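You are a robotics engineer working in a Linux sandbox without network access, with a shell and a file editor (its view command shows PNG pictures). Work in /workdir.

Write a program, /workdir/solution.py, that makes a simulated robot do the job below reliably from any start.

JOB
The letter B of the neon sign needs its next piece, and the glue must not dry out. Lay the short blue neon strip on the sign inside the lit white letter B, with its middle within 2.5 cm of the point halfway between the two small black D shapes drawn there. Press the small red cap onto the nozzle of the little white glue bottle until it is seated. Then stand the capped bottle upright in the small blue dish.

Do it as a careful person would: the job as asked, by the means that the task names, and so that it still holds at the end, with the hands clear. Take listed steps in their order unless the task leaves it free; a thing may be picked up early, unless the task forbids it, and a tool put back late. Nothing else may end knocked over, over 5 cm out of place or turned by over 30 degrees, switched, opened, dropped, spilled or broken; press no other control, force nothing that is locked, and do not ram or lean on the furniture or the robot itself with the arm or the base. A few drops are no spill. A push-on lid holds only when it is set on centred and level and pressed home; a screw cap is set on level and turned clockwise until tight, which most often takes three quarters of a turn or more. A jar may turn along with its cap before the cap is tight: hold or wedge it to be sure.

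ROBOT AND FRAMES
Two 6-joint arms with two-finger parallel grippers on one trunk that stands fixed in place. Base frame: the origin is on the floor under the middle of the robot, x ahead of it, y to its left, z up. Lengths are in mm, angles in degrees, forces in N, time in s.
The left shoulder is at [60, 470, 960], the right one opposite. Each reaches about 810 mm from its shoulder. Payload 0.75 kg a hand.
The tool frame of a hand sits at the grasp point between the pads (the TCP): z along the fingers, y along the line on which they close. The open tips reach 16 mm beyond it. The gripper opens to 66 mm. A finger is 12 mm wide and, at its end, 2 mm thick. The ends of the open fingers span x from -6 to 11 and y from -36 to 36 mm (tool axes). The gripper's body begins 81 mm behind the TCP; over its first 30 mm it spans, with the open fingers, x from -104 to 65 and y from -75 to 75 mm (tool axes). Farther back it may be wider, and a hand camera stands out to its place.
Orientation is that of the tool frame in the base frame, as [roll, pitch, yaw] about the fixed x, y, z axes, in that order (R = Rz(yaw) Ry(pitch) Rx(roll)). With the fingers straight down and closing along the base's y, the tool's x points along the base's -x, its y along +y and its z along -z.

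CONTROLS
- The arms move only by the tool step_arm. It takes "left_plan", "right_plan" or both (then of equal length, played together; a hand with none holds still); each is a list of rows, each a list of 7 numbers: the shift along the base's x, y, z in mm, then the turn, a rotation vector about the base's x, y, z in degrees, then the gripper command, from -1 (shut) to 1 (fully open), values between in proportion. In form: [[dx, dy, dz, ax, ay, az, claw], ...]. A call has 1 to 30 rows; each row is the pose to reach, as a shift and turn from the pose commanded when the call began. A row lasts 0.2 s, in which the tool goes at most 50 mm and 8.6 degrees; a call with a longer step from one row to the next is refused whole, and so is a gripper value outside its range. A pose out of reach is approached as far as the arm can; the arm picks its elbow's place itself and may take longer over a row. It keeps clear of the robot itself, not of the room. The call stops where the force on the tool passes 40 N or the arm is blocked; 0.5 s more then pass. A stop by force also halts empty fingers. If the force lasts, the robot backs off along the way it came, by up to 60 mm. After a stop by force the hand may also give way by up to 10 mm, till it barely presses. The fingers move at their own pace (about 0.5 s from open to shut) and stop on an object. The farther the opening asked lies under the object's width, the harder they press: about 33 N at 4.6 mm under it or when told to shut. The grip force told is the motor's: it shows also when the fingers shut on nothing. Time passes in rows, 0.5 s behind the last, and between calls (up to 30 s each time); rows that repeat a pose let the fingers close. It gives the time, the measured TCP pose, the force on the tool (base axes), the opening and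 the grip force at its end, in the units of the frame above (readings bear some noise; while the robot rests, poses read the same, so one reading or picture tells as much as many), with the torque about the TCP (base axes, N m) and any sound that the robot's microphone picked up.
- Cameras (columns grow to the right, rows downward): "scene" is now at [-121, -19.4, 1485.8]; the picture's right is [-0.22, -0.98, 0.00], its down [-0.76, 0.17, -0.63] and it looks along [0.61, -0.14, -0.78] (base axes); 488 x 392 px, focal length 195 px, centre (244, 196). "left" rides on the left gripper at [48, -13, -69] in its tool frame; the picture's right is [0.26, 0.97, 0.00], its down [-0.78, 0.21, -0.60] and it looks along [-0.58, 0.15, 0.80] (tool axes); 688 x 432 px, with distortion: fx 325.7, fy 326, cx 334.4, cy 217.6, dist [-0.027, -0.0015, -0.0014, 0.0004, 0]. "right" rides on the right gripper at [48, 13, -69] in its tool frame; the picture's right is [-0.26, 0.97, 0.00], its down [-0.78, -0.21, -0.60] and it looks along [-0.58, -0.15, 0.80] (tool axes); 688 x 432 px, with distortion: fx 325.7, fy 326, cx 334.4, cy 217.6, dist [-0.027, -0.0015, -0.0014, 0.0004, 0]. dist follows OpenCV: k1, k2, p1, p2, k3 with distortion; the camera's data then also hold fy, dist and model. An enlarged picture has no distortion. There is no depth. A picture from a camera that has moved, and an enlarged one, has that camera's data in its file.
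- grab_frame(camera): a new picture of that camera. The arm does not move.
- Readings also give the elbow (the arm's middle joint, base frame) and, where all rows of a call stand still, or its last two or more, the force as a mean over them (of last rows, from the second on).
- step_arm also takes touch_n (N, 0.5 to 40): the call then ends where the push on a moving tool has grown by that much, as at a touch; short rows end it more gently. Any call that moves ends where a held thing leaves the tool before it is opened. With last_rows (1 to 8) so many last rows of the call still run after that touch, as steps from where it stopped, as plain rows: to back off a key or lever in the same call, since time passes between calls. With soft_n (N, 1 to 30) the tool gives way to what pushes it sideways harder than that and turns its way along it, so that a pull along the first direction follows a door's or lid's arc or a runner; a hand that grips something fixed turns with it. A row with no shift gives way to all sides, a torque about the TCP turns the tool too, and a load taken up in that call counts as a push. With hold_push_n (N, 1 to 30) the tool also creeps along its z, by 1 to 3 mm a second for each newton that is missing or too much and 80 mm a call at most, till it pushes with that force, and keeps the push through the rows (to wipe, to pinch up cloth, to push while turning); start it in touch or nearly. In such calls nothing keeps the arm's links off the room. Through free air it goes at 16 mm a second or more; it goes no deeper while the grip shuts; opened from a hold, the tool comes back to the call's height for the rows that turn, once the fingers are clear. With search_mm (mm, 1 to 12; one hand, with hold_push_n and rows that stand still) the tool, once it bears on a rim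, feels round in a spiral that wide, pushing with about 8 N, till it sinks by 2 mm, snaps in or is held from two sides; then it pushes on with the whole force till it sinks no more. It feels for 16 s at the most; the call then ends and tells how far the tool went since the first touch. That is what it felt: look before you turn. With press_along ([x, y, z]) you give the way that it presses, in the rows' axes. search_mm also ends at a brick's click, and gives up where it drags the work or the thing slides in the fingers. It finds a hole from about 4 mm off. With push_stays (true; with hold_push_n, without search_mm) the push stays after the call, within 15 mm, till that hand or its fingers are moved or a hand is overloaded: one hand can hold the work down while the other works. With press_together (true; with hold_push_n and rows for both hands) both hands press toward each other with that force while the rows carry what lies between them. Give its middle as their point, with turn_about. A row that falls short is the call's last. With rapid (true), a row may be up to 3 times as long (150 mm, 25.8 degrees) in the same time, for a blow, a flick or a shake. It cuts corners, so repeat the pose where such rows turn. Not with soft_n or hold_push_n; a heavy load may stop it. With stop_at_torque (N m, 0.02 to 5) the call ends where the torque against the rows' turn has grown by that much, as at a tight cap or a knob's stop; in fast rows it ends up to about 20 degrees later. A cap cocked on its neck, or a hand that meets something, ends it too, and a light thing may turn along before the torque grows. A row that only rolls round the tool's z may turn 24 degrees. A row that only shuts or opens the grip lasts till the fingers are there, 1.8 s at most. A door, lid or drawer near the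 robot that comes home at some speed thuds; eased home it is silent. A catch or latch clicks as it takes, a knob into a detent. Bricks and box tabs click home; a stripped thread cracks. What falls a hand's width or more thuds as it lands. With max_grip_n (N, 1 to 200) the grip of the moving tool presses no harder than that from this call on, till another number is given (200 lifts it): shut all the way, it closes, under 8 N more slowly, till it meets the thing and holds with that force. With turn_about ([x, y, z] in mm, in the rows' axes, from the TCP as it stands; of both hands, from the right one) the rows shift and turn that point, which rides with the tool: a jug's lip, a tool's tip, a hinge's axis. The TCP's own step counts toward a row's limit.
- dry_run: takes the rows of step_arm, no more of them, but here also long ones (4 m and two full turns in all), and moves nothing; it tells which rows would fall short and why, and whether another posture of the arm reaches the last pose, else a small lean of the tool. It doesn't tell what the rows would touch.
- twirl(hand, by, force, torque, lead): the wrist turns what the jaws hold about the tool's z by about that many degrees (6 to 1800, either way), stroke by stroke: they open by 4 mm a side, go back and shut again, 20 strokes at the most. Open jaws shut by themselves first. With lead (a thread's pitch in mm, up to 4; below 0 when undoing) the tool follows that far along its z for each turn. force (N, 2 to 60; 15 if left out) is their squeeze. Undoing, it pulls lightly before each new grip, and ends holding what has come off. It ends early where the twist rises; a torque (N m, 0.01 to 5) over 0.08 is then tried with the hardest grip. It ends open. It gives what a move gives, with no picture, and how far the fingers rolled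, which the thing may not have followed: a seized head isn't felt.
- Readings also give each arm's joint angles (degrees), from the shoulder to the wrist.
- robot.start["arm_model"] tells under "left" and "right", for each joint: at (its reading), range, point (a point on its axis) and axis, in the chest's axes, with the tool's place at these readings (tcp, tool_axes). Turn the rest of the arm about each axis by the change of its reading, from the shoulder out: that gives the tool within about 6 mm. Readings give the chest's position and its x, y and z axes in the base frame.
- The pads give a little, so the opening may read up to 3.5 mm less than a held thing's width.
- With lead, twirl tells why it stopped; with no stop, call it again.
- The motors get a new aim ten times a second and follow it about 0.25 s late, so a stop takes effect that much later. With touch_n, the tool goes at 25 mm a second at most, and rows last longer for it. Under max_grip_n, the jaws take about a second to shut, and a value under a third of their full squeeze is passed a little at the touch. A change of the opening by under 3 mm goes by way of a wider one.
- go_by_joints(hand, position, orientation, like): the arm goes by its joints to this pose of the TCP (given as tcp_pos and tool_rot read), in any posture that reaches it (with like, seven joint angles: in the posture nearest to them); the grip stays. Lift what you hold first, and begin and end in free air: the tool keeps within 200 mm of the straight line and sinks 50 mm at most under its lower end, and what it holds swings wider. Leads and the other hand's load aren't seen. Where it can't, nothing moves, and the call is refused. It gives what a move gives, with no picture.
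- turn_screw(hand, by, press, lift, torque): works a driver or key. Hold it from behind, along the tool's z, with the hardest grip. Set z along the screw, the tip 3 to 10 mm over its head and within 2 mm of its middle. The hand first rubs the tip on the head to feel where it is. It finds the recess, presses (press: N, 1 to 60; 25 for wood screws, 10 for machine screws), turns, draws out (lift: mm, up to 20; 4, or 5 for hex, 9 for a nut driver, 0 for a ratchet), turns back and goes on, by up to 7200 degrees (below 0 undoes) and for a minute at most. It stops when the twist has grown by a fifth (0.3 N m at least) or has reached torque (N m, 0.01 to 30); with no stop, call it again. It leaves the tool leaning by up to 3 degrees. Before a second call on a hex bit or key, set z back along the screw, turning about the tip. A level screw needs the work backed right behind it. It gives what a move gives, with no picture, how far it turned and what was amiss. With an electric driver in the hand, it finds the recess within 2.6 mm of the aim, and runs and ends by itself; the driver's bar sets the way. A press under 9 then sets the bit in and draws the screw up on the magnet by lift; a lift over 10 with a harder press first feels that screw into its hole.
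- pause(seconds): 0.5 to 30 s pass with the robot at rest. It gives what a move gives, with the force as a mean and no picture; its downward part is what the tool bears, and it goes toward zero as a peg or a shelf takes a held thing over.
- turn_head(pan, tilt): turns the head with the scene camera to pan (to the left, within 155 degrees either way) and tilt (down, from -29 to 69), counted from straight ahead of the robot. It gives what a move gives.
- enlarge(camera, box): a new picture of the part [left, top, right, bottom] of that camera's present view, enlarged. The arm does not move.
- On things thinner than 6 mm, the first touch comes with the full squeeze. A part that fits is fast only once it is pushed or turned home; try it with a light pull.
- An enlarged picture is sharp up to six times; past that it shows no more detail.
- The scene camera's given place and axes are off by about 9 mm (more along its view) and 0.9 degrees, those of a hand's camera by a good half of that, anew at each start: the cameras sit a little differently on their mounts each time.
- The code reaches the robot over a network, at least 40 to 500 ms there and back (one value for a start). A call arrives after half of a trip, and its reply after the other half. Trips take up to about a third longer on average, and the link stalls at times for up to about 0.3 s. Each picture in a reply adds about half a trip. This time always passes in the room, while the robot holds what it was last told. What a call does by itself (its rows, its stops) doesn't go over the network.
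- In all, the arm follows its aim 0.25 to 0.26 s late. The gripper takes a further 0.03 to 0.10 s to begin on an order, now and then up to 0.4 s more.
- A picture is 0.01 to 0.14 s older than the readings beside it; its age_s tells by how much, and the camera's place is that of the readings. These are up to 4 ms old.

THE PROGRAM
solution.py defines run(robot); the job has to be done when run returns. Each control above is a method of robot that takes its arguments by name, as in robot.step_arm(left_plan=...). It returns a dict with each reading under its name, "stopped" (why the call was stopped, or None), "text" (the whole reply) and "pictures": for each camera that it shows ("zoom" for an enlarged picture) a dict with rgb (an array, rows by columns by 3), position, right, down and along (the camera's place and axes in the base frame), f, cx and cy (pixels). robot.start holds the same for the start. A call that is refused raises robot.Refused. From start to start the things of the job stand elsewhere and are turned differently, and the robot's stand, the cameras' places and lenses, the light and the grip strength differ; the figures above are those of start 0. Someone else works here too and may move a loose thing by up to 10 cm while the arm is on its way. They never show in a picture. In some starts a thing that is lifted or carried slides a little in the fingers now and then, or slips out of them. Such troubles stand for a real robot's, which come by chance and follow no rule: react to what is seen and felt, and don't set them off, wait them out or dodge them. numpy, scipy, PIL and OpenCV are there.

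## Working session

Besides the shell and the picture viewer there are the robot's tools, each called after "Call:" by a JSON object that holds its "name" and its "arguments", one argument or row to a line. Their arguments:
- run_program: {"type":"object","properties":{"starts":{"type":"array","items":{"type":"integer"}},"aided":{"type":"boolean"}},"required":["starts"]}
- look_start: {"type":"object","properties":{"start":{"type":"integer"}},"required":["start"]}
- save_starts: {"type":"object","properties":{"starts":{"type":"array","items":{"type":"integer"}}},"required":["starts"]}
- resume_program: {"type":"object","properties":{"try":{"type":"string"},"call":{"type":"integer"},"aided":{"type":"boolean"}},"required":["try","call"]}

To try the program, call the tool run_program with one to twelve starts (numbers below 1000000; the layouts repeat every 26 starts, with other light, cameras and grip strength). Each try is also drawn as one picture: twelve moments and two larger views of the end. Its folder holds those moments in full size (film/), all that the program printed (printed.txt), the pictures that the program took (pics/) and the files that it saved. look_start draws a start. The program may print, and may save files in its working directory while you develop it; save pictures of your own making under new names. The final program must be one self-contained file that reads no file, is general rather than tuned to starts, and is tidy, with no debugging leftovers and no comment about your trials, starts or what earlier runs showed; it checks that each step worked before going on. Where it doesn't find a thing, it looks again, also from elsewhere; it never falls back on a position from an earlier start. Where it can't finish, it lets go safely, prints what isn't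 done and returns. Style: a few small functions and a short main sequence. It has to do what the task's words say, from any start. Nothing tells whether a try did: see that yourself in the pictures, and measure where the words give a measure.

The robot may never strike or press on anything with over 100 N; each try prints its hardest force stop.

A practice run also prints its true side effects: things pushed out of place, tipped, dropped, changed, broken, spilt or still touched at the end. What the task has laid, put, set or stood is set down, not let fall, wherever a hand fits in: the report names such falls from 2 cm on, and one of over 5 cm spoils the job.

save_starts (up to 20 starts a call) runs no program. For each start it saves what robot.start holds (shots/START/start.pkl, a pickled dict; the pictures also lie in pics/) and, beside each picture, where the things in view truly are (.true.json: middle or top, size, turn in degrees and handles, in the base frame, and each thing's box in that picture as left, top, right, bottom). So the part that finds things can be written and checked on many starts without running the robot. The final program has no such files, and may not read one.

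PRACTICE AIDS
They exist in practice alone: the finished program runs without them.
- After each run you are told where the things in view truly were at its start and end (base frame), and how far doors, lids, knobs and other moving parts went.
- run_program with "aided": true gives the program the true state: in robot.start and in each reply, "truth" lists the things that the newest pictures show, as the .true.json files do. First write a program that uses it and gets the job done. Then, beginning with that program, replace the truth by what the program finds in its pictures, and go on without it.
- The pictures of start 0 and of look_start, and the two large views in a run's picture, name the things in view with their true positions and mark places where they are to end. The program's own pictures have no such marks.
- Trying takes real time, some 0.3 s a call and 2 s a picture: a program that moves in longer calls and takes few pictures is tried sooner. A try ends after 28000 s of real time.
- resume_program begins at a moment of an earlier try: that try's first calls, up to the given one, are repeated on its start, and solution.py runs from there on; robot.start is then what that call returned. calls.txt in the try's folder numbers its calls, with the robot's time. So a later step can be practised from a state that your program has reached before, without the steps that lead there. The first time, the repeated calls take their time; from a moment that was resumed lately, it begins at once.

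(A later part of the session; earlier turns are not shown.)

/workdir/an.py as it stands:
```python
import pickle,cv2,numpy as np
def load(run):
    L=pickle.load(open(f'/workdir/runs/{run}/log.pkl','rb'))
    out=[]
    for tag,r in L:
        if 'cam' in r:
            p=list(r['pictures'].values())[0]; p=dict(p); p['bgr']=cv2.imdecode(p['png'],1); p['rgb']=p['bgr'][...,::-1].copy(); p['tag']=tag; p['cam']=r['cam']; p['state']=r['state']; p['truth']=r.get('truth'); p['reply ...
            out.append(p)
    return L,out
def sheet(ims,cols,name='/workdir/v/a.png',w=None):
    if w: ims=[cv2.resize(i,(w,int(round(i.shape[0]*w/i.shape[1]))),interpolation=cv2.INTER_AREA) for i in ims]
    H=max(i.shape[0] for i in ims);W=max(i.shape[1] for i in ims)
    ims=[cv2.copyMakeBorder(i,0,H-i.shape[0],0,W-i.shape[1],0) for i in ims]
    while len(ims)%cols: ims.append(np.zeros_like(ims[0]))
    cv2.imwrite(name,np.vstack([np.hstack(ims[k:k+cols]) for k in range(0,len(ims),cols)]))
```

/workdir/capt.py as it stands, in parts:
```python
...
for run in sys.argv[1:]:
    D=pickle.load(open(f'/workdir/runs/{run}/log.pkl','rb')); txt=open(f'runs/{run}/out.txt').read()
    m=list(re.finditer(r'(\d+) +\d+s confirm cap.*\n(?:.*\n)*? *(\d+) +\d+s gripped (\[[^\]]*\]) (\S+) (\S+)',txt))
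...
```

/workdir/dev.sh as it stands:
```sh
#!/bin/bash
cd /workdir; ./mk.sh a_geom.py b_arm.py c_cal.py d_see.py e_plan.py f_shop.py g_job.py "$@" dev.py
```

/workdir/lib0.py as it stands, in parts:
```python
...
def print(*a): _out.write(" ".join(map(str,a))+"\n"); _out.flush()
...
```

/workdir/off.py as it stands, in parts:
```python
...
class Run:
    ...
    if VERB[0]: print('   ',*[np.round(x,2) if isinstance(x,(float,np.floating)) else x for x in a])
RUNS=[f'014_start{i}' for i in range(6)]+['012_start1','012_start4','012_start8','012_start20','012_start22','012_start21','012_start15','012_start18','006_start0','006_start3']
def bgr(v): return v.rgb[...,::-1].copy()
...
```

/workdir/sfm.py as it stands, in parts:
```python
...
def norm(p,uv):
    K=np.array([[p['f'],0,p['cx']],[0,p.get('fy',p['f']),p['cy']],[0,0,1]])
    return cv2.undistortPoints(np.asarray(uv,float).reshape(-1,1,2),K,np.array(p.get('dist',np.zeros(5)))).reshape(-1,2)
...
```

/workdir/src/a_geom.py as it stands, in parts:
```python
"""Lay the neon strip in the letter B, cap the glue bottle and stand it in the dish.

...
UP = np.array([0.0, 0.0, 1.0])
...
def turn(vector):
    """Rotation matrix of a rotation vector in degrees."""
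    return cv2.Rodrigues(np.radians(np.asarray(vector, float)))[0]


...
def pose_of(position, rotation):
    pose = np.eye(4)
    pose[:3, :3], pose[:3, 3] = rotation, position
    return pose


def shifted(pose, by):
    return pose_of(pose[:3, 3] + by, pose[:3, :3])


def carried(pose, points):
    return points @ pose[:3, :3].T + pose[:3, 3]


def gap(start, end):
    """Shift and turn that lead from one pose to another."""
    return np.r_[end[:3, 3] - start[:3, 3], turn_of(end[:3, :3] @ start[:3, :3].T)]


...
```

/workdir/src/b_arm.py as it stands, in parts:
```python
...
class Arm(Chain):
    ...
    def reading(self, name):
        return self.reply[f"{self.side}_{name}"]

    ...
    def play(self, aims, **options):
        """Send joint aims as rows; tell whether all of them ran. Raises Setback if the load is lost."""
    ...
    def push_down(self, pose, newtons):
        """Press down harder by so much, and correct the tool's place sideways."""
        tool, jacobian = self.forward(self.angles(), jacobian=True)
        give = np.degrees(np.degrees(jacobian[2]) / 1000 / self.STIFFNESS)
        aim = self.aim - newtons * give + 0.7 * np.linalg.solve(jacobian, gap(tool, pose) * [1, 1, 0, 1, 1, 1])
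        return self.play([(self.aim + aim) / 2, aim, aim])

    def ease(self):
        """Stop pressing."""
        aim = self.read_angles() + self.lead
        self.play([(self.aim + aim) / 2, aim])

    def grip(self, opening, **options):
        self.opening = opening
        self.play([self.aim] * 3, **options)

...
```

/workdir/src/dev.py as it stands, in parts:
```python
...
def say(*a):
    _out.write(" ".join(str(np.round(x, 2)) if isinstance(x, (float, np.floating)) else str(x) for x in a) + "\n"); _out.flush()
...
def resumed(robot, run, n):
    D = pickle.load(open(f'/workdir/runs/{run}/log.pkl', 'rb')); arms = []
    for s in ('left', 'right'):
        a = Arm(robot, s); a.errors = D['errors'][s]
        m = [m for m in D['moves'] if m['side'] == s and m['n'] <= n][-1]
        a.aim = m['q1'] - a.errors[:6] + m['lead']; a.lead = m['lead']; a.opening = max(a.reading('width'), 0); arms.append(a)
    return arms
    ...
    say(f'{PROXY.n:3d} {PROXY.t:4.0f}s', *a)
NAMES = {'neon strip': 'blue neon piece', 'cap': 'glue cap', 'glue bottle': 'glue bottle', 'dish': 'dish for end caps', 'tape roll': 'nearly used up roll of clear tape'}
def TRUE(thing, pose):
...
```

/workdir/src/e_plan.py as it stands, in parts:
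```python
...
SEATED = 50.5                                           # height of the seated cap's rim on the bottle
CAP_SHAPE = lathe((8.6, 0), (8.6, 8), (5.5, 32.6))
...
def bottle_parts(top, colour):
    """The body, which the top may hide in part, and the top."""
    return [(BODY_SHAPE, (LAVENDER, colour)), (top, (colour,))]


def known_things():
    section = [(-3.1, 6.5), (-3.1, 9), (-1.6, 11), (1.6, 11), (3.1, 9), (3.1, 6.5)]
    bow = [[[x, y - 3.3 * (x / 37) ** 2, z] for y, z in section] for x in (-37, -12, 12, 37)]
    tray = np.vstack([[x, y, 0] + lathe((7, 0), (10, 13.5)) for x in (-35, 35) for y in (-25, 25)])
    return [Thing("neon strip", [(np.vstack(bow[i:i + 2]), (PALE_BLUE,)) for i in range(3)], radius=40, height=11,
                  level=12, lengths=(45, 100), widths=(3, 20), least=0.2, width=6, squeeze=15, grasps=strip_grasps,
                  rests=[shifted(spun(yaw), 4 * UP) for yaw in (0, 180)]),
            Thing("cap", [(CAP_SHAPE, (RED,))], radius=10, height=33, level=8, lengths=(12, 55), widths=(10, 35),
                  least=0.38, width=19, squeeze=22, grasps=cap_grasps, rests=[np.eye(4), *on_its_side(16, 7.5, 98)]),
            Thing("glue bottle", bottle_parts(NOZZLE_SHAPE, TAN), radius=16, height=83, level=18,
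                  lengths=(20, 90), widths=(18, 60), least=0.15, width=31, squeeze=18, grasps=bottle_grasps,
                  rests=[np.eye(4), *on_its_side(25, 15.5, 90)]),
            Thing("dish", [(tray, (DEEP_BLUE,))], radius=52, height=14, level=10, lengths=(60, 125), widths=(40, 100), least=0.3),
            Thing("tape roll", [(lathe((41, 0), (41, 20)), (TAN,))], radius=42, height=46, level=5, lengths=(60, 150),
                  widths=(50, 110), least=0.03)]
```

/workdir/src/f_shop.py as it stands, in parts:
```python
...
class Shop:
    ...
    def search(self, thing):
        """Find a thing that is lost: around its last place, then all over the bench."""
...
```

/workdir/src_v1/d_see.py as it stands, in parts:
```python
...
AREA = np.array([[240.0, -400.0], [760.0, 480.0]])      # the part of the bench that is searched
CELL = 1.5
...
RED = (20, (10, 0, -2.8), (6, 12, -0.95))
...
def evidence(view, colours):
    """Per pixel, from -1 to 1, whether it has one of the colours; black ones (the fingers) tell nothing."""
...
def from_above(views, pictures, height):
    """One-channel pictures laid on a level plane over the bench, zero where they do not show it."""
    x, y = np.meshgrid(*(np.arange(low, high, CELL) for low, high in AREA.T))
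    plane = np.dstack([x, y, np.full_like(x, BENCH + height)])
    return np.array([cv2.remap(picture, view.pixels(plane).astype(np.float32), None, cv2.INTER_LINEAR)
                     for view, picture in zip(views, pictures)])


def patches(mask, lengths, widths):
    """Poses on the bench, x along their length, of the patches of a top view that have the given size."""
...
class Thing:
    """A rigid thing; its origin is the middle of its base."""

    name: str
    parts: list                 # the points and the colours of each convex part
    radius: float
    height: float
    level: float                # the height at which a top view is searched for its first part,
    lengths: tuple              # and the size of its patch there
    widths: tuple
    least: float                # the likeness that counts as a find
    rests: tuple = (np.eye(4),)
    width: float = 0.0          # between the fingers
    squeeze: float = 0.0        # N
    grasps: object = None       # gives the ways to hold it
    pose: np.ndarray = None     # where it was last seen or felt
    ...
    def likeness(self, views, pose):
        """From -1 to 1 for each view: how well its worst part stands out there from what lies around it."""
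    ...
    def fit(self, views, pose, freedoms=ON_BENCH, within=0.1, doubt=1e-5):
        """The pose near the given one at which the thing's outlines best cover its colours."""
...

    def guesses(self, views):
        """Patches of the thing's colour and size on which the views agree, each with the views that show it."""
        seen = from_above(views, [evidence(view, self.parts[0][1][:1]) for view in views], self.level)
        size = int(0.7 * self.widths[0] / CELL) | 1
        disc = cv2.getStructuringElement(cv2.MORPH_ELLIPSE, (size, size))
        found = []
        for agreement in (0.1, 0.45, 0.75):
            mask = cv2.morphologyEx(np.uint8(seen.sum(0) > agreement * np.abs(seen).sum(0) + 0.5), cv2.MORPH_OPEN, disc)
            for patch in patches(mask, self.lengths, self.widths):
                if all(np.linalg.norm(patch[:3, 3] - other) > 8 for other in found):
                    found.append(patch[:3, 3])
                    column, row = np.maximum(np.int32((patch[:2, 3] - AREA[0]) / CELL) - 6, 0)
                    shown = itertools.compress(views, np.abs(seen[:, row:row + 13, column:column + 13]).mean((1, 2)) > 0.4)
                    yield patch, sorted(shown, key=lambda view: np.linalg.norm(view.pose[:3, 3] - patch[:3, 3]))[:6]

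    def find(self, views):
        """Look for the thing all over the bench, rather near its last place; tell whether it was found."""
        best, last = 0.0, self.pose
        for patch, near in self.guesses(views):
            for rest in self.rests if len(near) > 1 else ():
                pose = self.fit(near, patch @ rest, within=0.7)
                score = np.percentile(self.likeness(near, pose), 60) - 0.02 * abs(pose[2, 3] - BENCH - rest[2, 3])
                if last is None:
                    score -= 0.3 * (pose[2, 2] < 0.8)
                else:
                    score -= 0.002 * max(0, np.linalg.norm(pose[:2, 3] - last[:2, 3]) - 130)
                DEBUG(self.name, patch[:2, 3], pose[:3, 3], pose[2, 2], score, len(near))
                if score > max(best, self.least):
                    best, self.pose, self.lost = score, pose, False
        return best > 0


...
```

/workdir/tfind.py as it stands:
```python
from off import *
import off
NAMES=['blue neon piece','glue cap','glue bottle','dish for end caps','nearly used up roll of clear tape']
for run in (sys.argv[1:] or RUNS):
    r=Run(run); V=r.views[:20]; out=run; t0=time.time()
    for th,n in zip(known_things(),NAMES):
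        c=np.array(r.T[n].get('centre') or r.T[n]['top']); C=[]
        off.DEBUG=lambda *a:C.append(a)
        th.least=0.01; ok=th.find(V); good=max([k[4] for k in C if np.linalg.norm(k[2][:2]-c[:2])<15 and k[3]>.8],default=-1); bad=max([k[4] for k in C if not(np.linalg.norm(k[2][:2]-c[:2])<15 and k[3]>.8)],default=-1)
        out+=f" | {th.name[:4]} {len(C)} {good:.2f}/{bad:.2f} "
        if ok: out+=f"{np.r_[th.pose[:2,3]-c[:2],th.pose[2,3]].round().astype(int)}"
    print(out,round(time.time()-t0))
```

View /workdir/v/a.png

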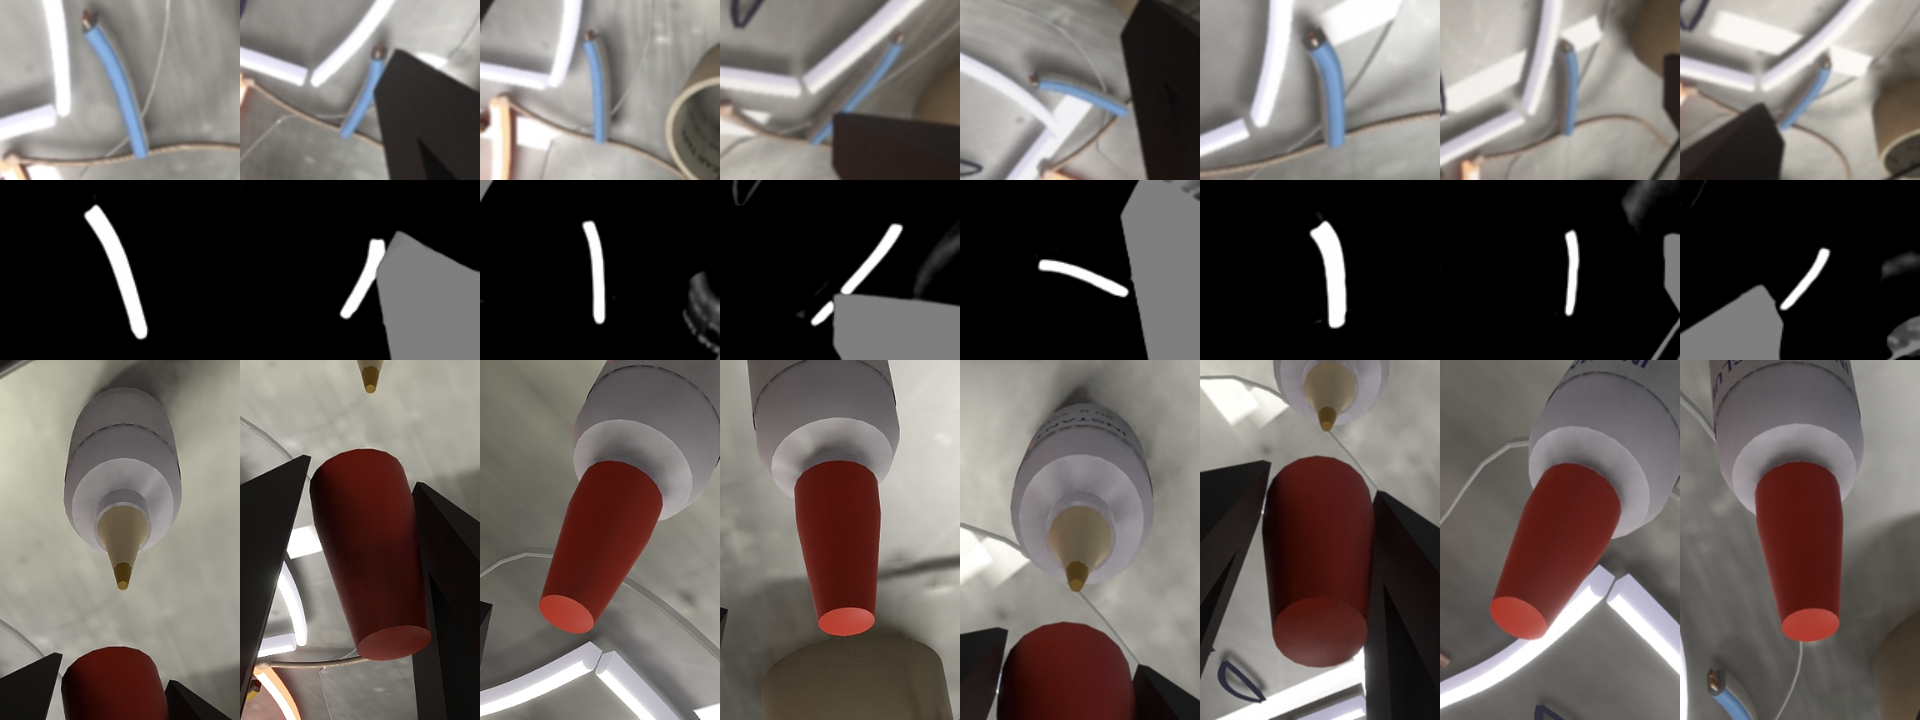

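```bash
cd /workdir && python3 - <<'E'
s=open('src/d_see.py').read()
old=s[s.index("    def guesses("):s.index("    def find(")]
new='''    def guesses(self, views):
        """Patches of the thing's colour and size on which the views agree, each with the views that show it."""
        size = int(0.7 * self.widths[0] / CELL) | 1
        disc = cv2.getStructuringElement(cv2.MORPH_ELLIPSE, (size, size))
        found = []
        for level in self.levels:
            seen = from_above(views, [evidence(view, self.parts[0][1][:1]) for view in views], level)
            for agreement in (0.1, 0.45, 0.75):
                mask = np.uint8(seen.sum(0) > agreement * np.abs(seen).sum(0) + 0.5)
                for patch in patches(cv2.morphologyEx(mask, cv2.MORPH_OPEN, disc), self.lengths, self.widths):
                    if all(np.linalg.norm(patch[:3, 3] - other) > 8 for other in found):
                        found.append(patch[:3, 3])
                        column, row = np.maximum(np.int32((patch[:2, 3] - AREA[0]) / CELL) - 6, 0)
                        shown = np.abs(seen[:, row:row + 13, column:column + 13]).mean((1, 2)) > 0.4
                        near = sorted(itertools.compress(views, shown), key=lambda view: np.linalg.norm(gap(view.pose, patch)[:3]))
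                        yield shifted(patch, (level - self.levels[0]) * UP), near[:6]

'''
s=s.replace(old,new).replace("    level: float                # the height at which","    levels: tuple               # the heights at which")
open('src/d_see.py','w').write(s)
s=open('src/e_plan.py').read()
s=s.replace("level=12,","levels=(13, 9, 17, 4, 22),").replace("level=8,","levels=(8, 14),").replace("level=18,","levels=(18,),").replace("level=10,","levels=(10,),").replace("level=5,","levels=(5,),")
open('src/e_plan.py','w').write(s)
E
python3 tfind.py 015_start{6,7,8,9,10,11} 014_start4 012_start21 | cut -c1-200
cat > t.py <<'E'
from off import *
import off,re
for run in ['013_start0']+[f'014_start{i}' for i in range(5)]+[f'015_start{i}' for i in range(6,12)]:
    r=Run(run); V={v.n:v for v in r.views}; txt=open(f'runs/{run}/out.txt').read()
    m=re.search(r'(\d+) +\d+s in hand cap.*?vs true \[([^\]]*)\]',txt); n=int(m.group(1)); v=V[n]
    o=np.array(re.search(r'confirm glue bottle.*vs true \[([^\]]*)\]',txt).group(1).split(),float)
    cap=known_things()[1]; t=v.truth['glue cap']; c=np.array(t['centre'])+o
    P=pose_of(np.array(t['centre'])+np.array(m.group(2).split(),float)-16.3*UP,np.eye(3)); ax=v.tool[:3,:3]
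    out=f"{run} tilt {t['tilt']:2d} before {(carried(P,16.3*UP)-c).round(1)} {cap.likeness([v],P)[0]:.2f}"
    for sc in ([1,.5,1,3,2],[1,.5,1,3,1],[.7,.5,.7,3,1.5]):
        B=np.kron(np.eye(2),ax.T)[:5]*np.array(sc)[:,None]
        Q=cap.fit([v],P,B,doubt=1e-3); g=gap(np.linalg.inv(v.tool)@P,np.linalg.inv(v.tool)@Q)[3:5]
        out+=f" | {(carried(Q,16.3*UP)-c).round(1)} {g.round().astype(int)} {cap.likeness([v],Q)[0]:.2f}"
    print(re.sub(' +',' ',out))
E
python3 t.py
```

```text
015_start6 | neon 4 0.62/-1.00 [  2  -6 858] | cap 24 0.70/-0.05 [ -1  -5 851] | glue 24 0.51/-0.42 [  0  -5 852] | dish 1 0.84/-1.00 [  2  -5 852] | tape 1 0.17/-1.00 [  3  -7 848] 7
015_start7 | neon 2 0.52/-1.00 [  9   1 857] | cap 21 0.70/0.09 [  5   1 851] | glue 30 0.31/-0.32 [  5   0 853] | dish 1 0.78/-1.00 [  6  -1 852] | tape 1 0.23/-1.00 [  9   2 847] 7
015_start8 | neon 2 0.63/-1.00 [  8  -1 854] | cap 12 0.66/0.09 [  5  -1 848] | glue 15 0.39/-0.38 [  6  -2 849] | dish 2 0.76/0.50 [  7  -1 847] | tape 3 0.48/-1.00 [  8  -1 845] 6
015_start9 | neon 4 0.52/-1.00 [  6  -3 854] | cap 12 0.63/0.01 [  3  -2 848] | glue 30 0.38/-0.06 [  4  -2 849] | dish 1 0.85/-1.00 [  4  -2 850] | tape 1 0.31/-1.00 [  5  -3 846] 6
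015_start10 | neon 2 0.70/-1.00 [  9  -5 854] | cap 12 0.60/0.18 [  5  -4 848] | glue 24 0.42/-0.30 [  7  -5 849] | dish 2 0.81/-1.00 [  8  -4 849] | tape 1 0.22/-1.00 [ 10  -5 846] 7
015_start11 | neon 4 0.56/0.13 [ -3   3 862] | cap 24 0.60/0.01 [ -6   1 854] | glue 30 0.38/-0.36 [ -6   2 854] | dish 2 0.75/-1.00 [ -6   2 854] | tape 2 0.51/-1.00 [ -5   4 853] 7
014_start4 | neon 2 0.37/-1.00 [  3  -1 854] | cap 18 0.70/0.05 [ -1  -1 849] | glue 21 0.39/-0.05 [  1  -1 849] | dish 1 0.82/-1.00 [  0  -1 850] | tape 1 0.26/-1.00 [  3  -1 845] 5
012_start21 | neon 4 0.46/0.17 [  2  -7 855] | cap 6 0.59/0.10 [  0  -5 849] | glue 27 0.44/-0.23 [  2  -5 849] | dish 1 0.74/-1.00 [  3  -5 848] | tape 1 0.43/-1.00 [  3  -7 847] 5
013_start0 tilt 3 before [-0.2 -1.2 -1.9] 0.62 | [ 1.7 -1.6 -1.3] [3 2] 0.75 | [ 1.2 -1.3 -1.1] [3 0] 0.75 | [ 1.3 -1.3 -1. ] [3 1] 0.74
014_start0 tilt 1 before [ 0.3 -0.3 -1.8] 0.68 | [ 0.7 -0.7 -1. ] [-1 1] 0.72 | [ 0.6 -0.7 -1. ] [-1 0] 0.72 | [ 0.6 -0.6 -1. ] [-1 1] 0.72
014_start1 tilt 2 before [-0.3 -0.9 -1.9] 0.69 | [ 0.5 -0.1 -1.8] [ 2 -1] 0.84 | [ 0.9 -0.4 -2.4] [2 0] 0.84 | [ 0.8 -0.3 -2.2] [ 2 -1] 0.84
014_start2 tilt 1 before [ 0.5 0.5 -1.5] 0.70 | [ 1.9 -1.2 -2.7] [-1 3] 0.77 | [ 1.3 -0.6 -2.2] [-1 1] 0.76 | [ 1.5 -0.8 -2.3] [-1 2] 0.76
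014_start3 tilt 2 before [-0.5 0.2 -1. ] 0.66 | [ 1.6 -0.4 -2.2] [2 0] 0.84 | [ 1.5 -0.3 -2.1] [2 0] 0.83 | [ 1.2 -0.2 -1.8] [ 2 -1] 0.83
014_start4 tilt 7 before [ 0.6 -3.7 0.6] 0.44 | [ 0.3 -0.2 -1.1] [ 8 -1] 0.74 | [ 0.3 -0.2 -1.1] [7 0] 0.74 | [-0.1 -0.7 -0.7] [ 8 -1] 0.72
015_start6 tilt 1 before [-1.3 0.1 -1.1] 0.62 | [ 0.6 -0.1 -1. ] [1 2] 0.77 | [ 0.4 -0. -1. ] [1 1] 0.77 | [ 0.6 -0.1 -1. ] [1 2] 0.77
015_start7 tilt 1 before [ 0.2 -1. -0.3] 0.74 | [ 0.3 0.2 -0.1] [0 1] 0.83 | [ 0.2 0.2 -0.1] [0 1] 0.83 | [ 0.3 0.2 -0.1] [0 1] 0.83
015_start8 tilt 11 before [-1.7 -0.9 -2.4] 0.51 | [ 0.7 0.6 -1.2] [11 0] 0.84 | [ 0.7 0.5 -1.3] [11 0] 0.84 | [ 0.9 0.5 -1.4] [11 0] 0.84
015_start9 tilt 2 before [-0.8 -1.1 -2.5] 0.67 | [ 1. 0.4 -1.5] [2 2] 0.82 | [ 0.6 0.1 -1.3] [2 0] 0.81 | [ 0.7 0.1 -1.4] [2 1] 0.81
015_start10 tilt 2 before [-0.2 0.3 -2.3] 0.71 | [ 1.4 -1. -3.2] [2 2] 0.78 | [ 1.1 -0.8 -3. ] [2 1] 0.78 | [ 1.1 -0.7 -2.9] [2 1] 0.78
015_start11 tilt 4 before [-1.2 0.6 -3.7] 0.66 | [-0.1 0. -1.8] [ 2 -3] 0.83 | [ 0.5 -0.4 -2.7] [ 2 -2] 0.84 | [ 0.4 -0.3 -2.5] [ 2 -2] 0.83
```

```bash
cd /workdir && cat > t.py <<'E'
from off import *
import off,re
for name,tn,h in (('neon strip','blue neon piece',6),('glue bottle','glue bottle',40)):
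  for run in [f'014_start{i}' for i in range(6)]+[f'015_start{i}' for i in range(6,12)]:
    txt=open(f'runs/{run}/out.txt').read()
    m=re.search(r'(\d+) +\d+s in hand '+name+r'.*?vs true \[([^\]]*)\]',txt)
    if not m: continue
    r=Run(run); V={v.n:v for v in r.views}; n=int(m.group(1)); v=V[n]
    o=np.array(re.search(r'confirm '+name+r'.*vs true \[([^\]]*)\]',txt).group(1).split(),float)
    th=known_things()[0 if h==6 else 2]; t=v.truth[tn]; c=np.array(t['centre'])+o
    if h==40: th.parts=bottle_parts(CAP_SHAPE+SEATED*UP,RED)
    P=pose_of(np.array(t['centre'])+np.array(m.group(2).split(),float)-h*UP,turn(UP*(t['yaw']-8))); ax=v.tool[:3,:3]
    out=f"{run} tilt {t['tilt']:2d} before {(carried(P,h*UP)-c).round(1)} {th.likeness([v],P)[0]:.2f}"
    for sc in ([1,.5,1,3,2,4],):
        B=np.kron(np.eye(2),ax.T)*np.array(sc)[:,None]
        Q=th.fit([v],P,B,doubt=1e-3); g=gap(np.linalg.inv(v.tool)@P,np.linalg.inv(v.tool)@Q)[3:6]
        out+=f" | {(carried(Q,h*UP)-c).round(1)} {g.round().astype(int)} tilt {np.degrees(np.arccos(Q[2,2])):.0f} {th.likeness([v],Q)[0]:.2f}"
    print(re.sub(' +',' ',out))
E
python3 t.py
cat > src/x1.py <<'E'

def run(robot):
    arms = resumed(robot, '015_start8', 106); arm = arms[0]
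    def show(tag):
        t = robot.T['glue cap']; b = robot.T['glue bottle']
        say(tag, arm.pose()[:3, 3], arm.reading('ft_force'), arm.reading('width'), 'cap', t['centre'], t.get('tilt'), b['centre'], b.get('tilt'), arm.heard)
    arm.opening = 0; arm.lead = np.array([.5, .7, -.3, -1.5, -.5, 1.4]); pose = arm.pose()
    arm.play([arm.aim]); show('start')
    arm.ease(); show('eased')
    arm.grip(25); show('open')
    arm.grip(0, max_grip_n=22); show('shut')
    pose = arm.pose()
    for i in range(6):
        arm.push_down(pose, 3); show('push')
        if 'snap' in arm.heard: break
    arm.ease(); arm.grip(35); show('end')
E
./dev.sh x1.py
```

```text
014_start0 tilt 1 before [-2.3 0.4 -0.3] -0.35 | [-0.4 2.2 0.5] [ 2 4 -8] tilt 7 0.19
014_start1 tilt 1 before [-0.2 -1.3 1.5] -0.29 | [ 1.2 -1.2 0.7] [-4 6 -6] tilt 6 0.23
014_start2 tilt 0 before [-3.2 -0.4 0.8] -0.25 | [-2.4 1.1 1.9] [ 1 3 -8] tilt 7 0.23
014_start3 tilt 1 before [ 0.6 -1.7 1.5] -0.27 | [ 3.1 -1.5 1.6] [ 2 4 -9] tilt 8 0.11
014_start4 tilt 1 before [-0.8 0.4 -0.4] -0.13 | [ 0.9 0.7 -2.6] [-4 6 -3] tilt 6 0.06
014_start5 tilt 1 before [-0.4 -1.5 0.6] -0.26 | [ 1.3 -1.3 0.3] [ 1 3 -10] tilt 7 0.21
014_start0 tilt 0 before [1.9 1.6 4.4] 0.43 | [2.4 1.2 1.3] [ 0 -1 1] tilt 1 0.44
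014_start3 tilt 1 before [-0.1 -0.5 7. ] 0.15 | [-0.7 0.9 1.5] [ 0 -4 1] tilt 4 0.64
015_start6 tilt 0 before [ 0.1 0.6 -0.7] 0.38 | [ 1.7 0.6 -0.3] [ 1 -2 4] tilt 2 0.46
015_start7 tilt 1 before [-1.5 -3.6 0.5] 0.58 | [ 0.2 -4.2 -0.6] [ 0 -2 -1] tilt 2 0.65
015_start8 tilt 1 before [2.1 0. 1.8] 0.62 | [1.2 0.4 1.3] [ 0 -1 -1] tilt 1 0.64
015_start9 tilt 1 before [ 0.6 0.8 10.4] 0.34 | [-2.8 2.2 5.4] [-1 -5 2] tilt 5 0.48
015_start10 tilt 1 before [ 1.7 0. -0.1] 0.59 | [1.6 0.2 0.3] [ 0 -2 0] tilt 3 0.60
015_start11 tilt 0 before [-0.1 -0.2 -0.1] 0.61 | [-0.2 -0.1 -0.2] [ 0 -2 2] tilt 2 0.61
```

Call:
{"name": "resume_program", "arguments": {
  "try": "015_start8",
  "call": 106,
  "aided": true
}}

```text
start 8: the program ran to its end; ended at 233 s after 12 calls; force stops 1, the hardest at 40 N; side effects: none; picture: runs/016_start8/film.png
truly, at the start (base frame, mm): blue neon piece middle [628.0, 80.0, 860.0], turned 0.0 degrees; neon sign middle [628.0, -326.0, 857.0], turned -90.0 degrees; glue bottle middle [433.0, 175.0, 890.0], turned 67.0 degrees; dish for end caps top [445.0, 341.0, 854.0], turned 115.0 degrees; glue cap middle [430.0, 40.0, 866.0], turned -90.0 degrees; tube of solder wire middle [550.0, 470.0, 857.0], turned -4.0 degrees; nearly used up roll of clear tape middle [622.0, 178.0, 873.0], turned -90.0 degrees; yellow and black pliers middle [672.0, -71.0, 859.0], turned -67.0 degrees; short jack lead middle [629.0, 266.0, 852.0]; grinding wheel middle [423.0, 645.0, 915.0], turned to 0.0 degrees (shut 0.0, open 360.0); longer bendable neon piece middle [584.0, -282.0, 860.0], turned -96.0 degrees; iron cord middle [667.0, 240.0, 888.0]
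truly, at the end (base frame, mm): blue neon piece middle [563.0, -9.0, 860.0], turned -22.0 degrees; neon sign middle [628.0, -326.0, 857.0], turned -90.0 degrees; glue bottle middle [432.0, 176.0, 890.0], turned 72.0 degrees; dish for end caps top [445.0, 341.0, 854.0], turned 115.0 degrees; glue cap middle [432.0, 176.0, 919.0], turned -63.0 degrees; nearly used up roll of clear tape middle [622.0, 178.0, 873.0], turned -90.0 degrees; short jack lead middle [629.0, 266.0, 852.0]; iron cord middle [667.0, 240.0, 888.0]; power jack with screw terminals middle [662.0, 271.0, 856.0], turned 160.0 degrees; silicone end cap middle [400.0, -293.0, 857.0], turned -120.0 degrees; orange side pliers middle [705.0, 322.0, 855.0], turned 11.0 degrees; moving handle of the orange side pliers middle [693.0, 342.0, 855.0], turned to 0.0 degrees (shut 0.0, open 32.0); neon flex end middle [410.0, -426.0, 865.0]; tube of solder wire middle [550.0, 470.0, 857.0], turned -4.0 degrees; yellow and black pliers middle [672.0, -71.0, 859.0], turned -67.0 degrees; moving handle of the yellow and black pliers middle [687.0, -58.0, 859.0], turned to 0.0 degrees (shut 0.0, open 32.0)
truly, parts that move: grinding wheel turns from 0 (shut) to 360 (open) degrees: 0 at the start, 0 to 0 on the way, 0 at the end; segment turns from -60 (shut) to 60 (open) degrees: 0 at the start, 0 to 0 on the way, 0 at the end; segment turns from -60 (shut) to 60 (open) degrees: 0 at the start, 0 to 0 on the way, 0 at the end; segment turns from -60 (shut) to 60 (open) degrees: 0 at the start, 0 to 0 on the way, -0 at the end; moving handle of the orange side pliers turns from 0 (shut) to 32 (open) degrees: 0 at the start, 0 to 0 on the way, 0 at the end; moving handle of the yellow and black pliers turns from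 0 (shut) to 32 (open) degrees: -0 at the start, -0 to -0 on the way, 0 at the end; soldering station switch turns from -12 (shut) to 12 (open) degrees: 12 at the start, 12 to 12 on the way, 12 at the end; temperature dial turns from 0 (shut) to 270 (open) degrees: 180 at the start, 180 to 180 on the way, 180 at the end
```

```bash
cd /workdir && ls && wc -l src/*.py && cat src/a_geom.py src/b_arm.py
```

```text
__pycache__
an.py
boxfit.py
caltest.py
capt.py
colplot.py
colstat.py
dev.sh
errmodel.py
gauge.py
lag.py
lag2.py
lagfit.py
lib0.py
mk.sh
off.py
pics
runs
sfm.py
shots
show.sh
solution.py
src
src_v1
start0
t.py
tab.py
tfind.py
tplan.py
v
  136 src/a_geom.py
  187 src/b_arm.py
   78 src/c_cal.py
  201 src/d_see.py
   82 src/dev.py
  144 src/e_plan.py
  226 src/f_shop.py
  126 src/g_job.py
   16 src/x1.py
   62 src/x2.py
    8 src/x3.py
 1266 total
"""Lay the neon strip in the letter B, cap the glue bottle and stand it in the dish.

Poses are 4x4 matrices in the base frame; lengths are in mm.
"""
import copy
import itertools
from collections import namedtuple
from dataclasses import dataclass

import cv2
import numpy as np
from scipy.optimize import least_squares, minimize
from scipy.spatial.transform import Rotation

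UP = np.array([0.0, 0.0, 1.0])
BENCH = 850.0                               # its height, roughly; things are measured where they are
OPEN = 66.0                                 # the widest opening of the fingers
PLAY = 10.0                                 # between a finger and a thing that it is about to take
JOINTS = [0, 1, 3, 4, 5, 6]                 # the readings that belong to real joints


class Trouble(Exception):
    """A step that cannot be finished."""


class Setback(Trouble):
    """Something went wrong, but the step can be begun again."""


# ---------------------------------------------------------------- geometry

def unit(v):
    return v / np.linalg.norm(v, axis=-1, keepdims=True)


def turn(vector):
    """Rotation matrix of a rotation vector in degrees."""
    return cv2.Rodrigues(np.radians(np.asarray(vector, float)))[0]


def turn_of(matrix):
    return Rotation.from_matrix(matrix).as_rotvec(degrees=True)


def pose_of(position, rotation):
    pose = np.eye(4)
    pose[:3, :3], pose[:3, 3] = rotation, position
    return pose


def shifted(pose, by):
    return pose_of(pose[:3, 3] + by, pose[:3, :3])


def carried(pose, points):
    return points @ pose[:3, :3].T + pose[:3, 3]


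def gap(start, end):
    """Shift and turn that lead from one pose to another."""
    return np.r_[end[:3, 3] - start[:3, 3], turn_of(end[:3, :3] @ start[:3, :3].T)]


def advanced(pose, step):
    return pose_of(pose[:3, 3] + step[:3], turn(step[3:]) @ pose[:3, :3])


def bearing(direction):
    return np.degrees(np.arctan2(direction[1], direction[0]))


def spun(angle):
    return pose_of([0, 0, 0], turn(angle * UP))


def leaning(heading, pitch=0.0, roll=0.0):
    """Tool axes with the fingers down, leaning toward the heading and to its left."""
    return turn([0, 0, heading]) @ turn([0, -pitch, 0]) @ turn([roll, 0, 0]) @ np.diag([-1.0, 1.0, -1.0])


class Chain:
    """Kinematics of one arm; joint angles are in degrees."""

    def __init__(self, start, side):
        model = start["arm_model"][side]
        chest = pose_of(start["chest position"], np.transpose(start["chest axes"]))
        self.zero = np.array(model["at"])[JOINTS]
        self.limits = np.array(model["range"])[JOINTS].T
        self.axes = unit(np.array(model["axis"])[JOINTS]) @ chest[:3, :3].T
        self.points = carried(chest, np.array(model["point"])[JOINTS])
        axes = Rotation.from_matrix(np.transpose(model["tool_axes"])).as_matrix()
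        self.tool = chest @ pose_of(model["tcp"], axes)
        self.shoulder = self.points[1]
        self.hand_length = np.linalg.norm(self.tool[:3, 3] - self.points[4])
        self.length = np.linalg.norm(np.diff(self.points[[1, 2, 4]], axis=0), axis=1).sum()

    def forward(self, angles, jacobian=False):
        link, axes, points = np.eye(4), [], []
        for axis, point, angle in zip(self.axes, self.points, angles - self.zero):
            axes.append(link[:3, :3] @ axis)
            points.append(carried(link, point))
            rotation = turn(axis * angle)
            link = link @ pose_of(point - rotation @ point, rotation)
        pose = link @ self.tool
        if not jacobian:
            return pose
        return pose, np.c_[np.radians(np.cross(axes, pose[:3, 3] - points)), axes].T

    def inverse(self, pose, near):
        angles = np.array(near, float)
        for _ in range(25):
            reached, jacobian = self.forward(angles, jacobian=True)
            step = np.linalg.solve(jacobian.T @ jacobian + 1e-4 * np.eye(6), jacobian.T @ gap(reached, pose))
            angles = np.clip(angles + step * min(1, 25 / (np.abs(step).max() + 1e-9)), *self.limits)
            if np.abs(step).max() < 0.01:
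                break
        return angles

    def solve(self, pose):
        """Joint angles for a pose, well inside their ranges and with the wrist bent, or None."""
        waist = bearing(self.reach(pose)) * self.axes[0, 2]
        for roll in (0, 130, -130):
            angles = self.inverse(pose, [waist, 25, 75, 0, 60, roll])
            if (np.abs(gap(self.forward(angles), pose)).max() < 0.5 and angles[4] > 10 and abs(angles[3]) < 110
                    and np.all(np.abs(angles - self.limits) > 10)):
                return angles
        return None

    def reach(self, poses):
        """From the shoulder to the wrist."""
        return poses[..., :3, 3] - self.hand_length * poses[..., :3, 2] - self.shoulder

    def drawn_in(self, pose):
        """The pose, brought nearer to the shoulder if the arm would be stretched."""
        reach = self.reach(pose)
        return shifted(pose, -max(0, np.linalg.norm(reach) + 25 - self.length) * unit(reach * [1, 1, 0]))


# ---------------------------------------------------------------- pictures

class View:
    """An undistorted picture, with the arm's joint angles when it was taken."""

    def __init__(self, picture, arm):
        self.arm, self.angles = arm, arm.read_angles()
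        axes = Rotation.from_matrix(np.c_[picture["right"], picture["down"], picture["along"]])
        self.in_hand = np.linalg.inv(arm.forward(self.angles)) @ pose_of(picture["position"], axes.as_matrix())
        self.f = picture["f"]
        self.lens = np.array([[self.f, 0, picture["cx"]], [0, picture.get("fy", self.f), picture["cy"]], [0, 0, 1]])
        self.rgb = np.ascontiguousarray(picture["rgb"][..., :3])
        if "dist" in picture:
            self.rgb = cv2.undistort(self.rgb, self.lens, np.array(picture["dist"], float))
        self.maps = {}
        self.place()

    def place(self):
        """Set the camera's pose from the arm's present calibration."""
        errors = self.arm.errors
        self.tool = self.arm.forward(self.angles + errors[:6])
        self.pose = self.tool @ pose_of(errors[6:9], turn(errors[9:])) @ self.in_hand

    def pixels(self, points):
        local = (points - self.pose[:3, 3]) @ self.pose[:3, :3] @ self.lens.T
        return local[..., :2] / np.maximum(local[..., 2:], 1.0)

    def local_rays(self, pixels):
        return unit(np.c_[pixels, np.ones(len(pixels))] @ np.linalg.inv(self.lens).T)


# ---------------------------------------------------------------- arms

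class Arm(Chain):
    """One arm, moved in true poses: its joint errors and its joints' dead bands are made up for."""

    DEAD_BAND = np.array([0.17, 1.1, 0.55, 0.22, 0.33, 0.25])       # half widths
    STIFFNESS = np.array([43, 265, 227, 10.4, 37, 10.4])            # N m per radian

    def __init__(self, robot, side):
        super().__init__(robot.start, side)
        self.robot, self.side, self.reply = robot, side, robot.start
        self.sign = 1 if side == "left" else -1
        self.errors = np.zeros(12)          # joint offsets, then the camera mount's shift and turn
        self.tint = np.ones(3, np.float32)  # the camera's colour cast
        self.wide = None                    # the last whole picture
        self.aim = self.read_angles()       # what the joints were last told
        self.lead = np.zeros(6)             # how far the aim runs ahead of the joints in free air
        self.band = np.zeros(6)             # where the joints stand in their dead bands
        self.opening = OPEN
        self.heard = ""
        self.load, self.held = None, None   # the thing in the fingers and its pose in the tool frame

    def reading(self, name):
        return self.reply[f"{self.side}_{name}"]

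    def read_angles(self):
        axes = Rotation.from_euler("xyz", self.reading("tool_rot"), degrees=True).as_matrix()
        return self.inverse(pose_of(self.reading("tcp_pos"), axes), np.array(self.reading("joint angles"))[JOINTS])

    def angles(self):
        return self.read_angles() + self.errors[:6]

    def pose(self):
        return self.forward(self.angles())

    def joints_for(self, pose):
        angles = self.solve(pose)
        return self.inverse(pose, self.angles()) if angles is None else angles

    def play(self, aims, **options):
        """Send joint aims as rows; tell whether all of them ran. Raises Setback if the load is lost."""
        rows = [self.aim]
        for aim in aims:
            step = gap(self.forward(rows[-1]), self.forward(aim))
            count = int(max(np.linalg.norm(step[:3]) / 40, np.linalg.norm(step[3:]) / 6.5)) + 1
            rows += list(np.linspace(rows[-1], aim, count + 1)[1:])
        for first in range(1, len(rows), 30):
            base, batch = self.forward(self.aim), rows[first:first + 30]
            plan = [[*gap(base, self.forward(aim)).tolist(), 2 * self.opening / OPEN - 1] for aim in batch]
            self.reply = self.robot.step_arm(**{f"{self.side}_plan": plan}, **options)
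            self.aim, self.heard = batch[-1], self.heard + str(self.reply.get("heard", ""))
            if self.reply["stopped"]:
                self.aim, self.lead, self.band = self.read_angles(), np.zeros(6), np.zeros(6)
                break
        if self.load is not None:
            self.load.pose = self.pose() @ self.held
            if self.reading("width") < 0.55 * self.load.width:
                thing, self.load = self.load, None
                thing.pose, thing.lost = pose_of([*thing.middle()[:2], BENCH], np.eye(3)), True
                raise Setback(f"the {thing.name} slipped out of the fingers")
        return not self.reply["stopped"]

    def follow(self, path, free=True):
        """Run through a list of true joint angles; `free` says that nothing will be touched."""
        last, aims = self.read_angles(), []
        for angles in np.array(path) - self.errors[:6]:
            band = np.clip(self.band + 4 * (angles - last), -self.DEAD_BAND, self.DEAD_BAND)
            self.lead, self.band, last = self.lead + band - self.band, band, angles
            aims.append(angles + self.lead)
        arrived = self.play(aims + aims[-1:])
        if free:
            self.lead = self.aim - self.read_angles()
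        return arrived

    def swing(self, pose, pace=24.0):
        """Go by the joints, through free air."""
        goal = self.joints_for(pose)
        for _ in range(3):
            start = self.angles()
            step = gap(self.forward(start), pose)
            rows = int(max(np.linalg.norm(step[:3]) / pace, np.abs(goal - start).max() / 5)) + 2
            if self.follow([start + (goal - start) * np.sin(phase) ** 2 for phase in np.linspace(0, np.pi / 2, rows + 1)[1:]]):
                return
        raise Trouble(f"the {self.side} arm is blocked")

    def glide(self, pose, pace=10.0, free=True):
        """Go in a straight line, by about `pace` mm a row."""
        angles, path = self.angles(), []
        start = self.forward(angles)
        step = gap(start, pose)
        rows = int(max(np.linalg.norm(step[:3]) / pace, np.linalg.norm(step[3:]) / 3.5)) + 1
        for share in np.linspace(0, 1, rows + 1)[1:]:
            angles = self.inverse(advanced(start, share * step), angles)
            path.append(angles)
        return self.follow(path, free)

    def come_down(self, pose, heights):
        """Come down over a pose by stages, each of which also corrects the place; tell whether the way was free."""
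        for height in heights:
            for _ in range(3):
                self.glide(shifted(pose, height * UP), pace=2.5 + height / 8)
                left = gap(pose, self.pose())
                if np.linalg.norm(left[:2]) < 1.5 + height / 8:
                    break
            if left[2] > height + 12:
                return False
        return True

    def sink(self, pose):
        """Sink until the tool is at the pose or rests on something; gives the height that is left."""
        for depth in (2, 4, 7) if self.come_down(pose, (15, 6)) else ():
            self.glide(shifted(pose, -depth * UP), pace=2.5, free=False)
            if self.pose()[2, 3] < pose[2, 3] + 2:
                break
        return self.pose()[2, 3] - pose[2, 3]

    def push_down(self, pose, newtons):
        """Press down harder by so much, and correct the tool's place sideways."""
        tool, jacobian = self.forward(self.angles(), jacobian=True)
        give = np.degrees(np.degrees(jacobian[2]) / 1000 / self.STIFFNESS)
        aim = self.aim - newtons * give + 0.7 * np.linalg.solve(jacobian, gap(tool, pose) * [1, 1, 0, 1, 1, 1])
        return self.play([(self.aim + aim) / 2, aim, aim])

    def ease(self):
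        """Stop pressing."""
        aim = self.read_angles() + self.lead
        self.play([(self.aim + aim) / 2, aim])

    def grip(self, opening, **options):
        self.opening = opening
        self.play([self.aim] * 3, **options)

    def release(self):
        """Open the fingers a little and draw them up."""
        thing, self.load = self.load, None
        if thing.stands():
            thing.pose = pose_of(thing.pose[:3, 3], turn(bearing(thing.pose[:3, 0]) * UP))
        self.ease()
        self.grip(thing.width + 1.6 * PLAY)
        self.glide(shifted(self.pose(), min(25, thing.height) * UP), pace=5)

    def look(self, points=None):
        """A picture from the hand's camera, enlarged around some points if they are given."""
        if points is None:
            self.wide = View(self.robot.grab_frame(camera=self.side)["pictures"][self.side], self)
            return self.wide
        eye = copy.copy(self.wide)
        eye.angles = self.read_angles()
        eye.place()
        pixels, size = eye.pixels(points), np.array(eye.rgb.shape[1::-1])
        share = np.clip(1.3 * np.max(np.ptp(pixels, axis=0) / size) + 0.12, 0.2, 1)
        corner = np.clip((pixels.min(0) + pixels.max(0) - share * size) / 2, 0, (1 - share) * size)
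        box = [int(edge) for edge in (*corner, *(corner + share * size))]
        return View(self.robot.enlarge(camera=self.side, box=box)["pictures"]["zoom"], self)
```

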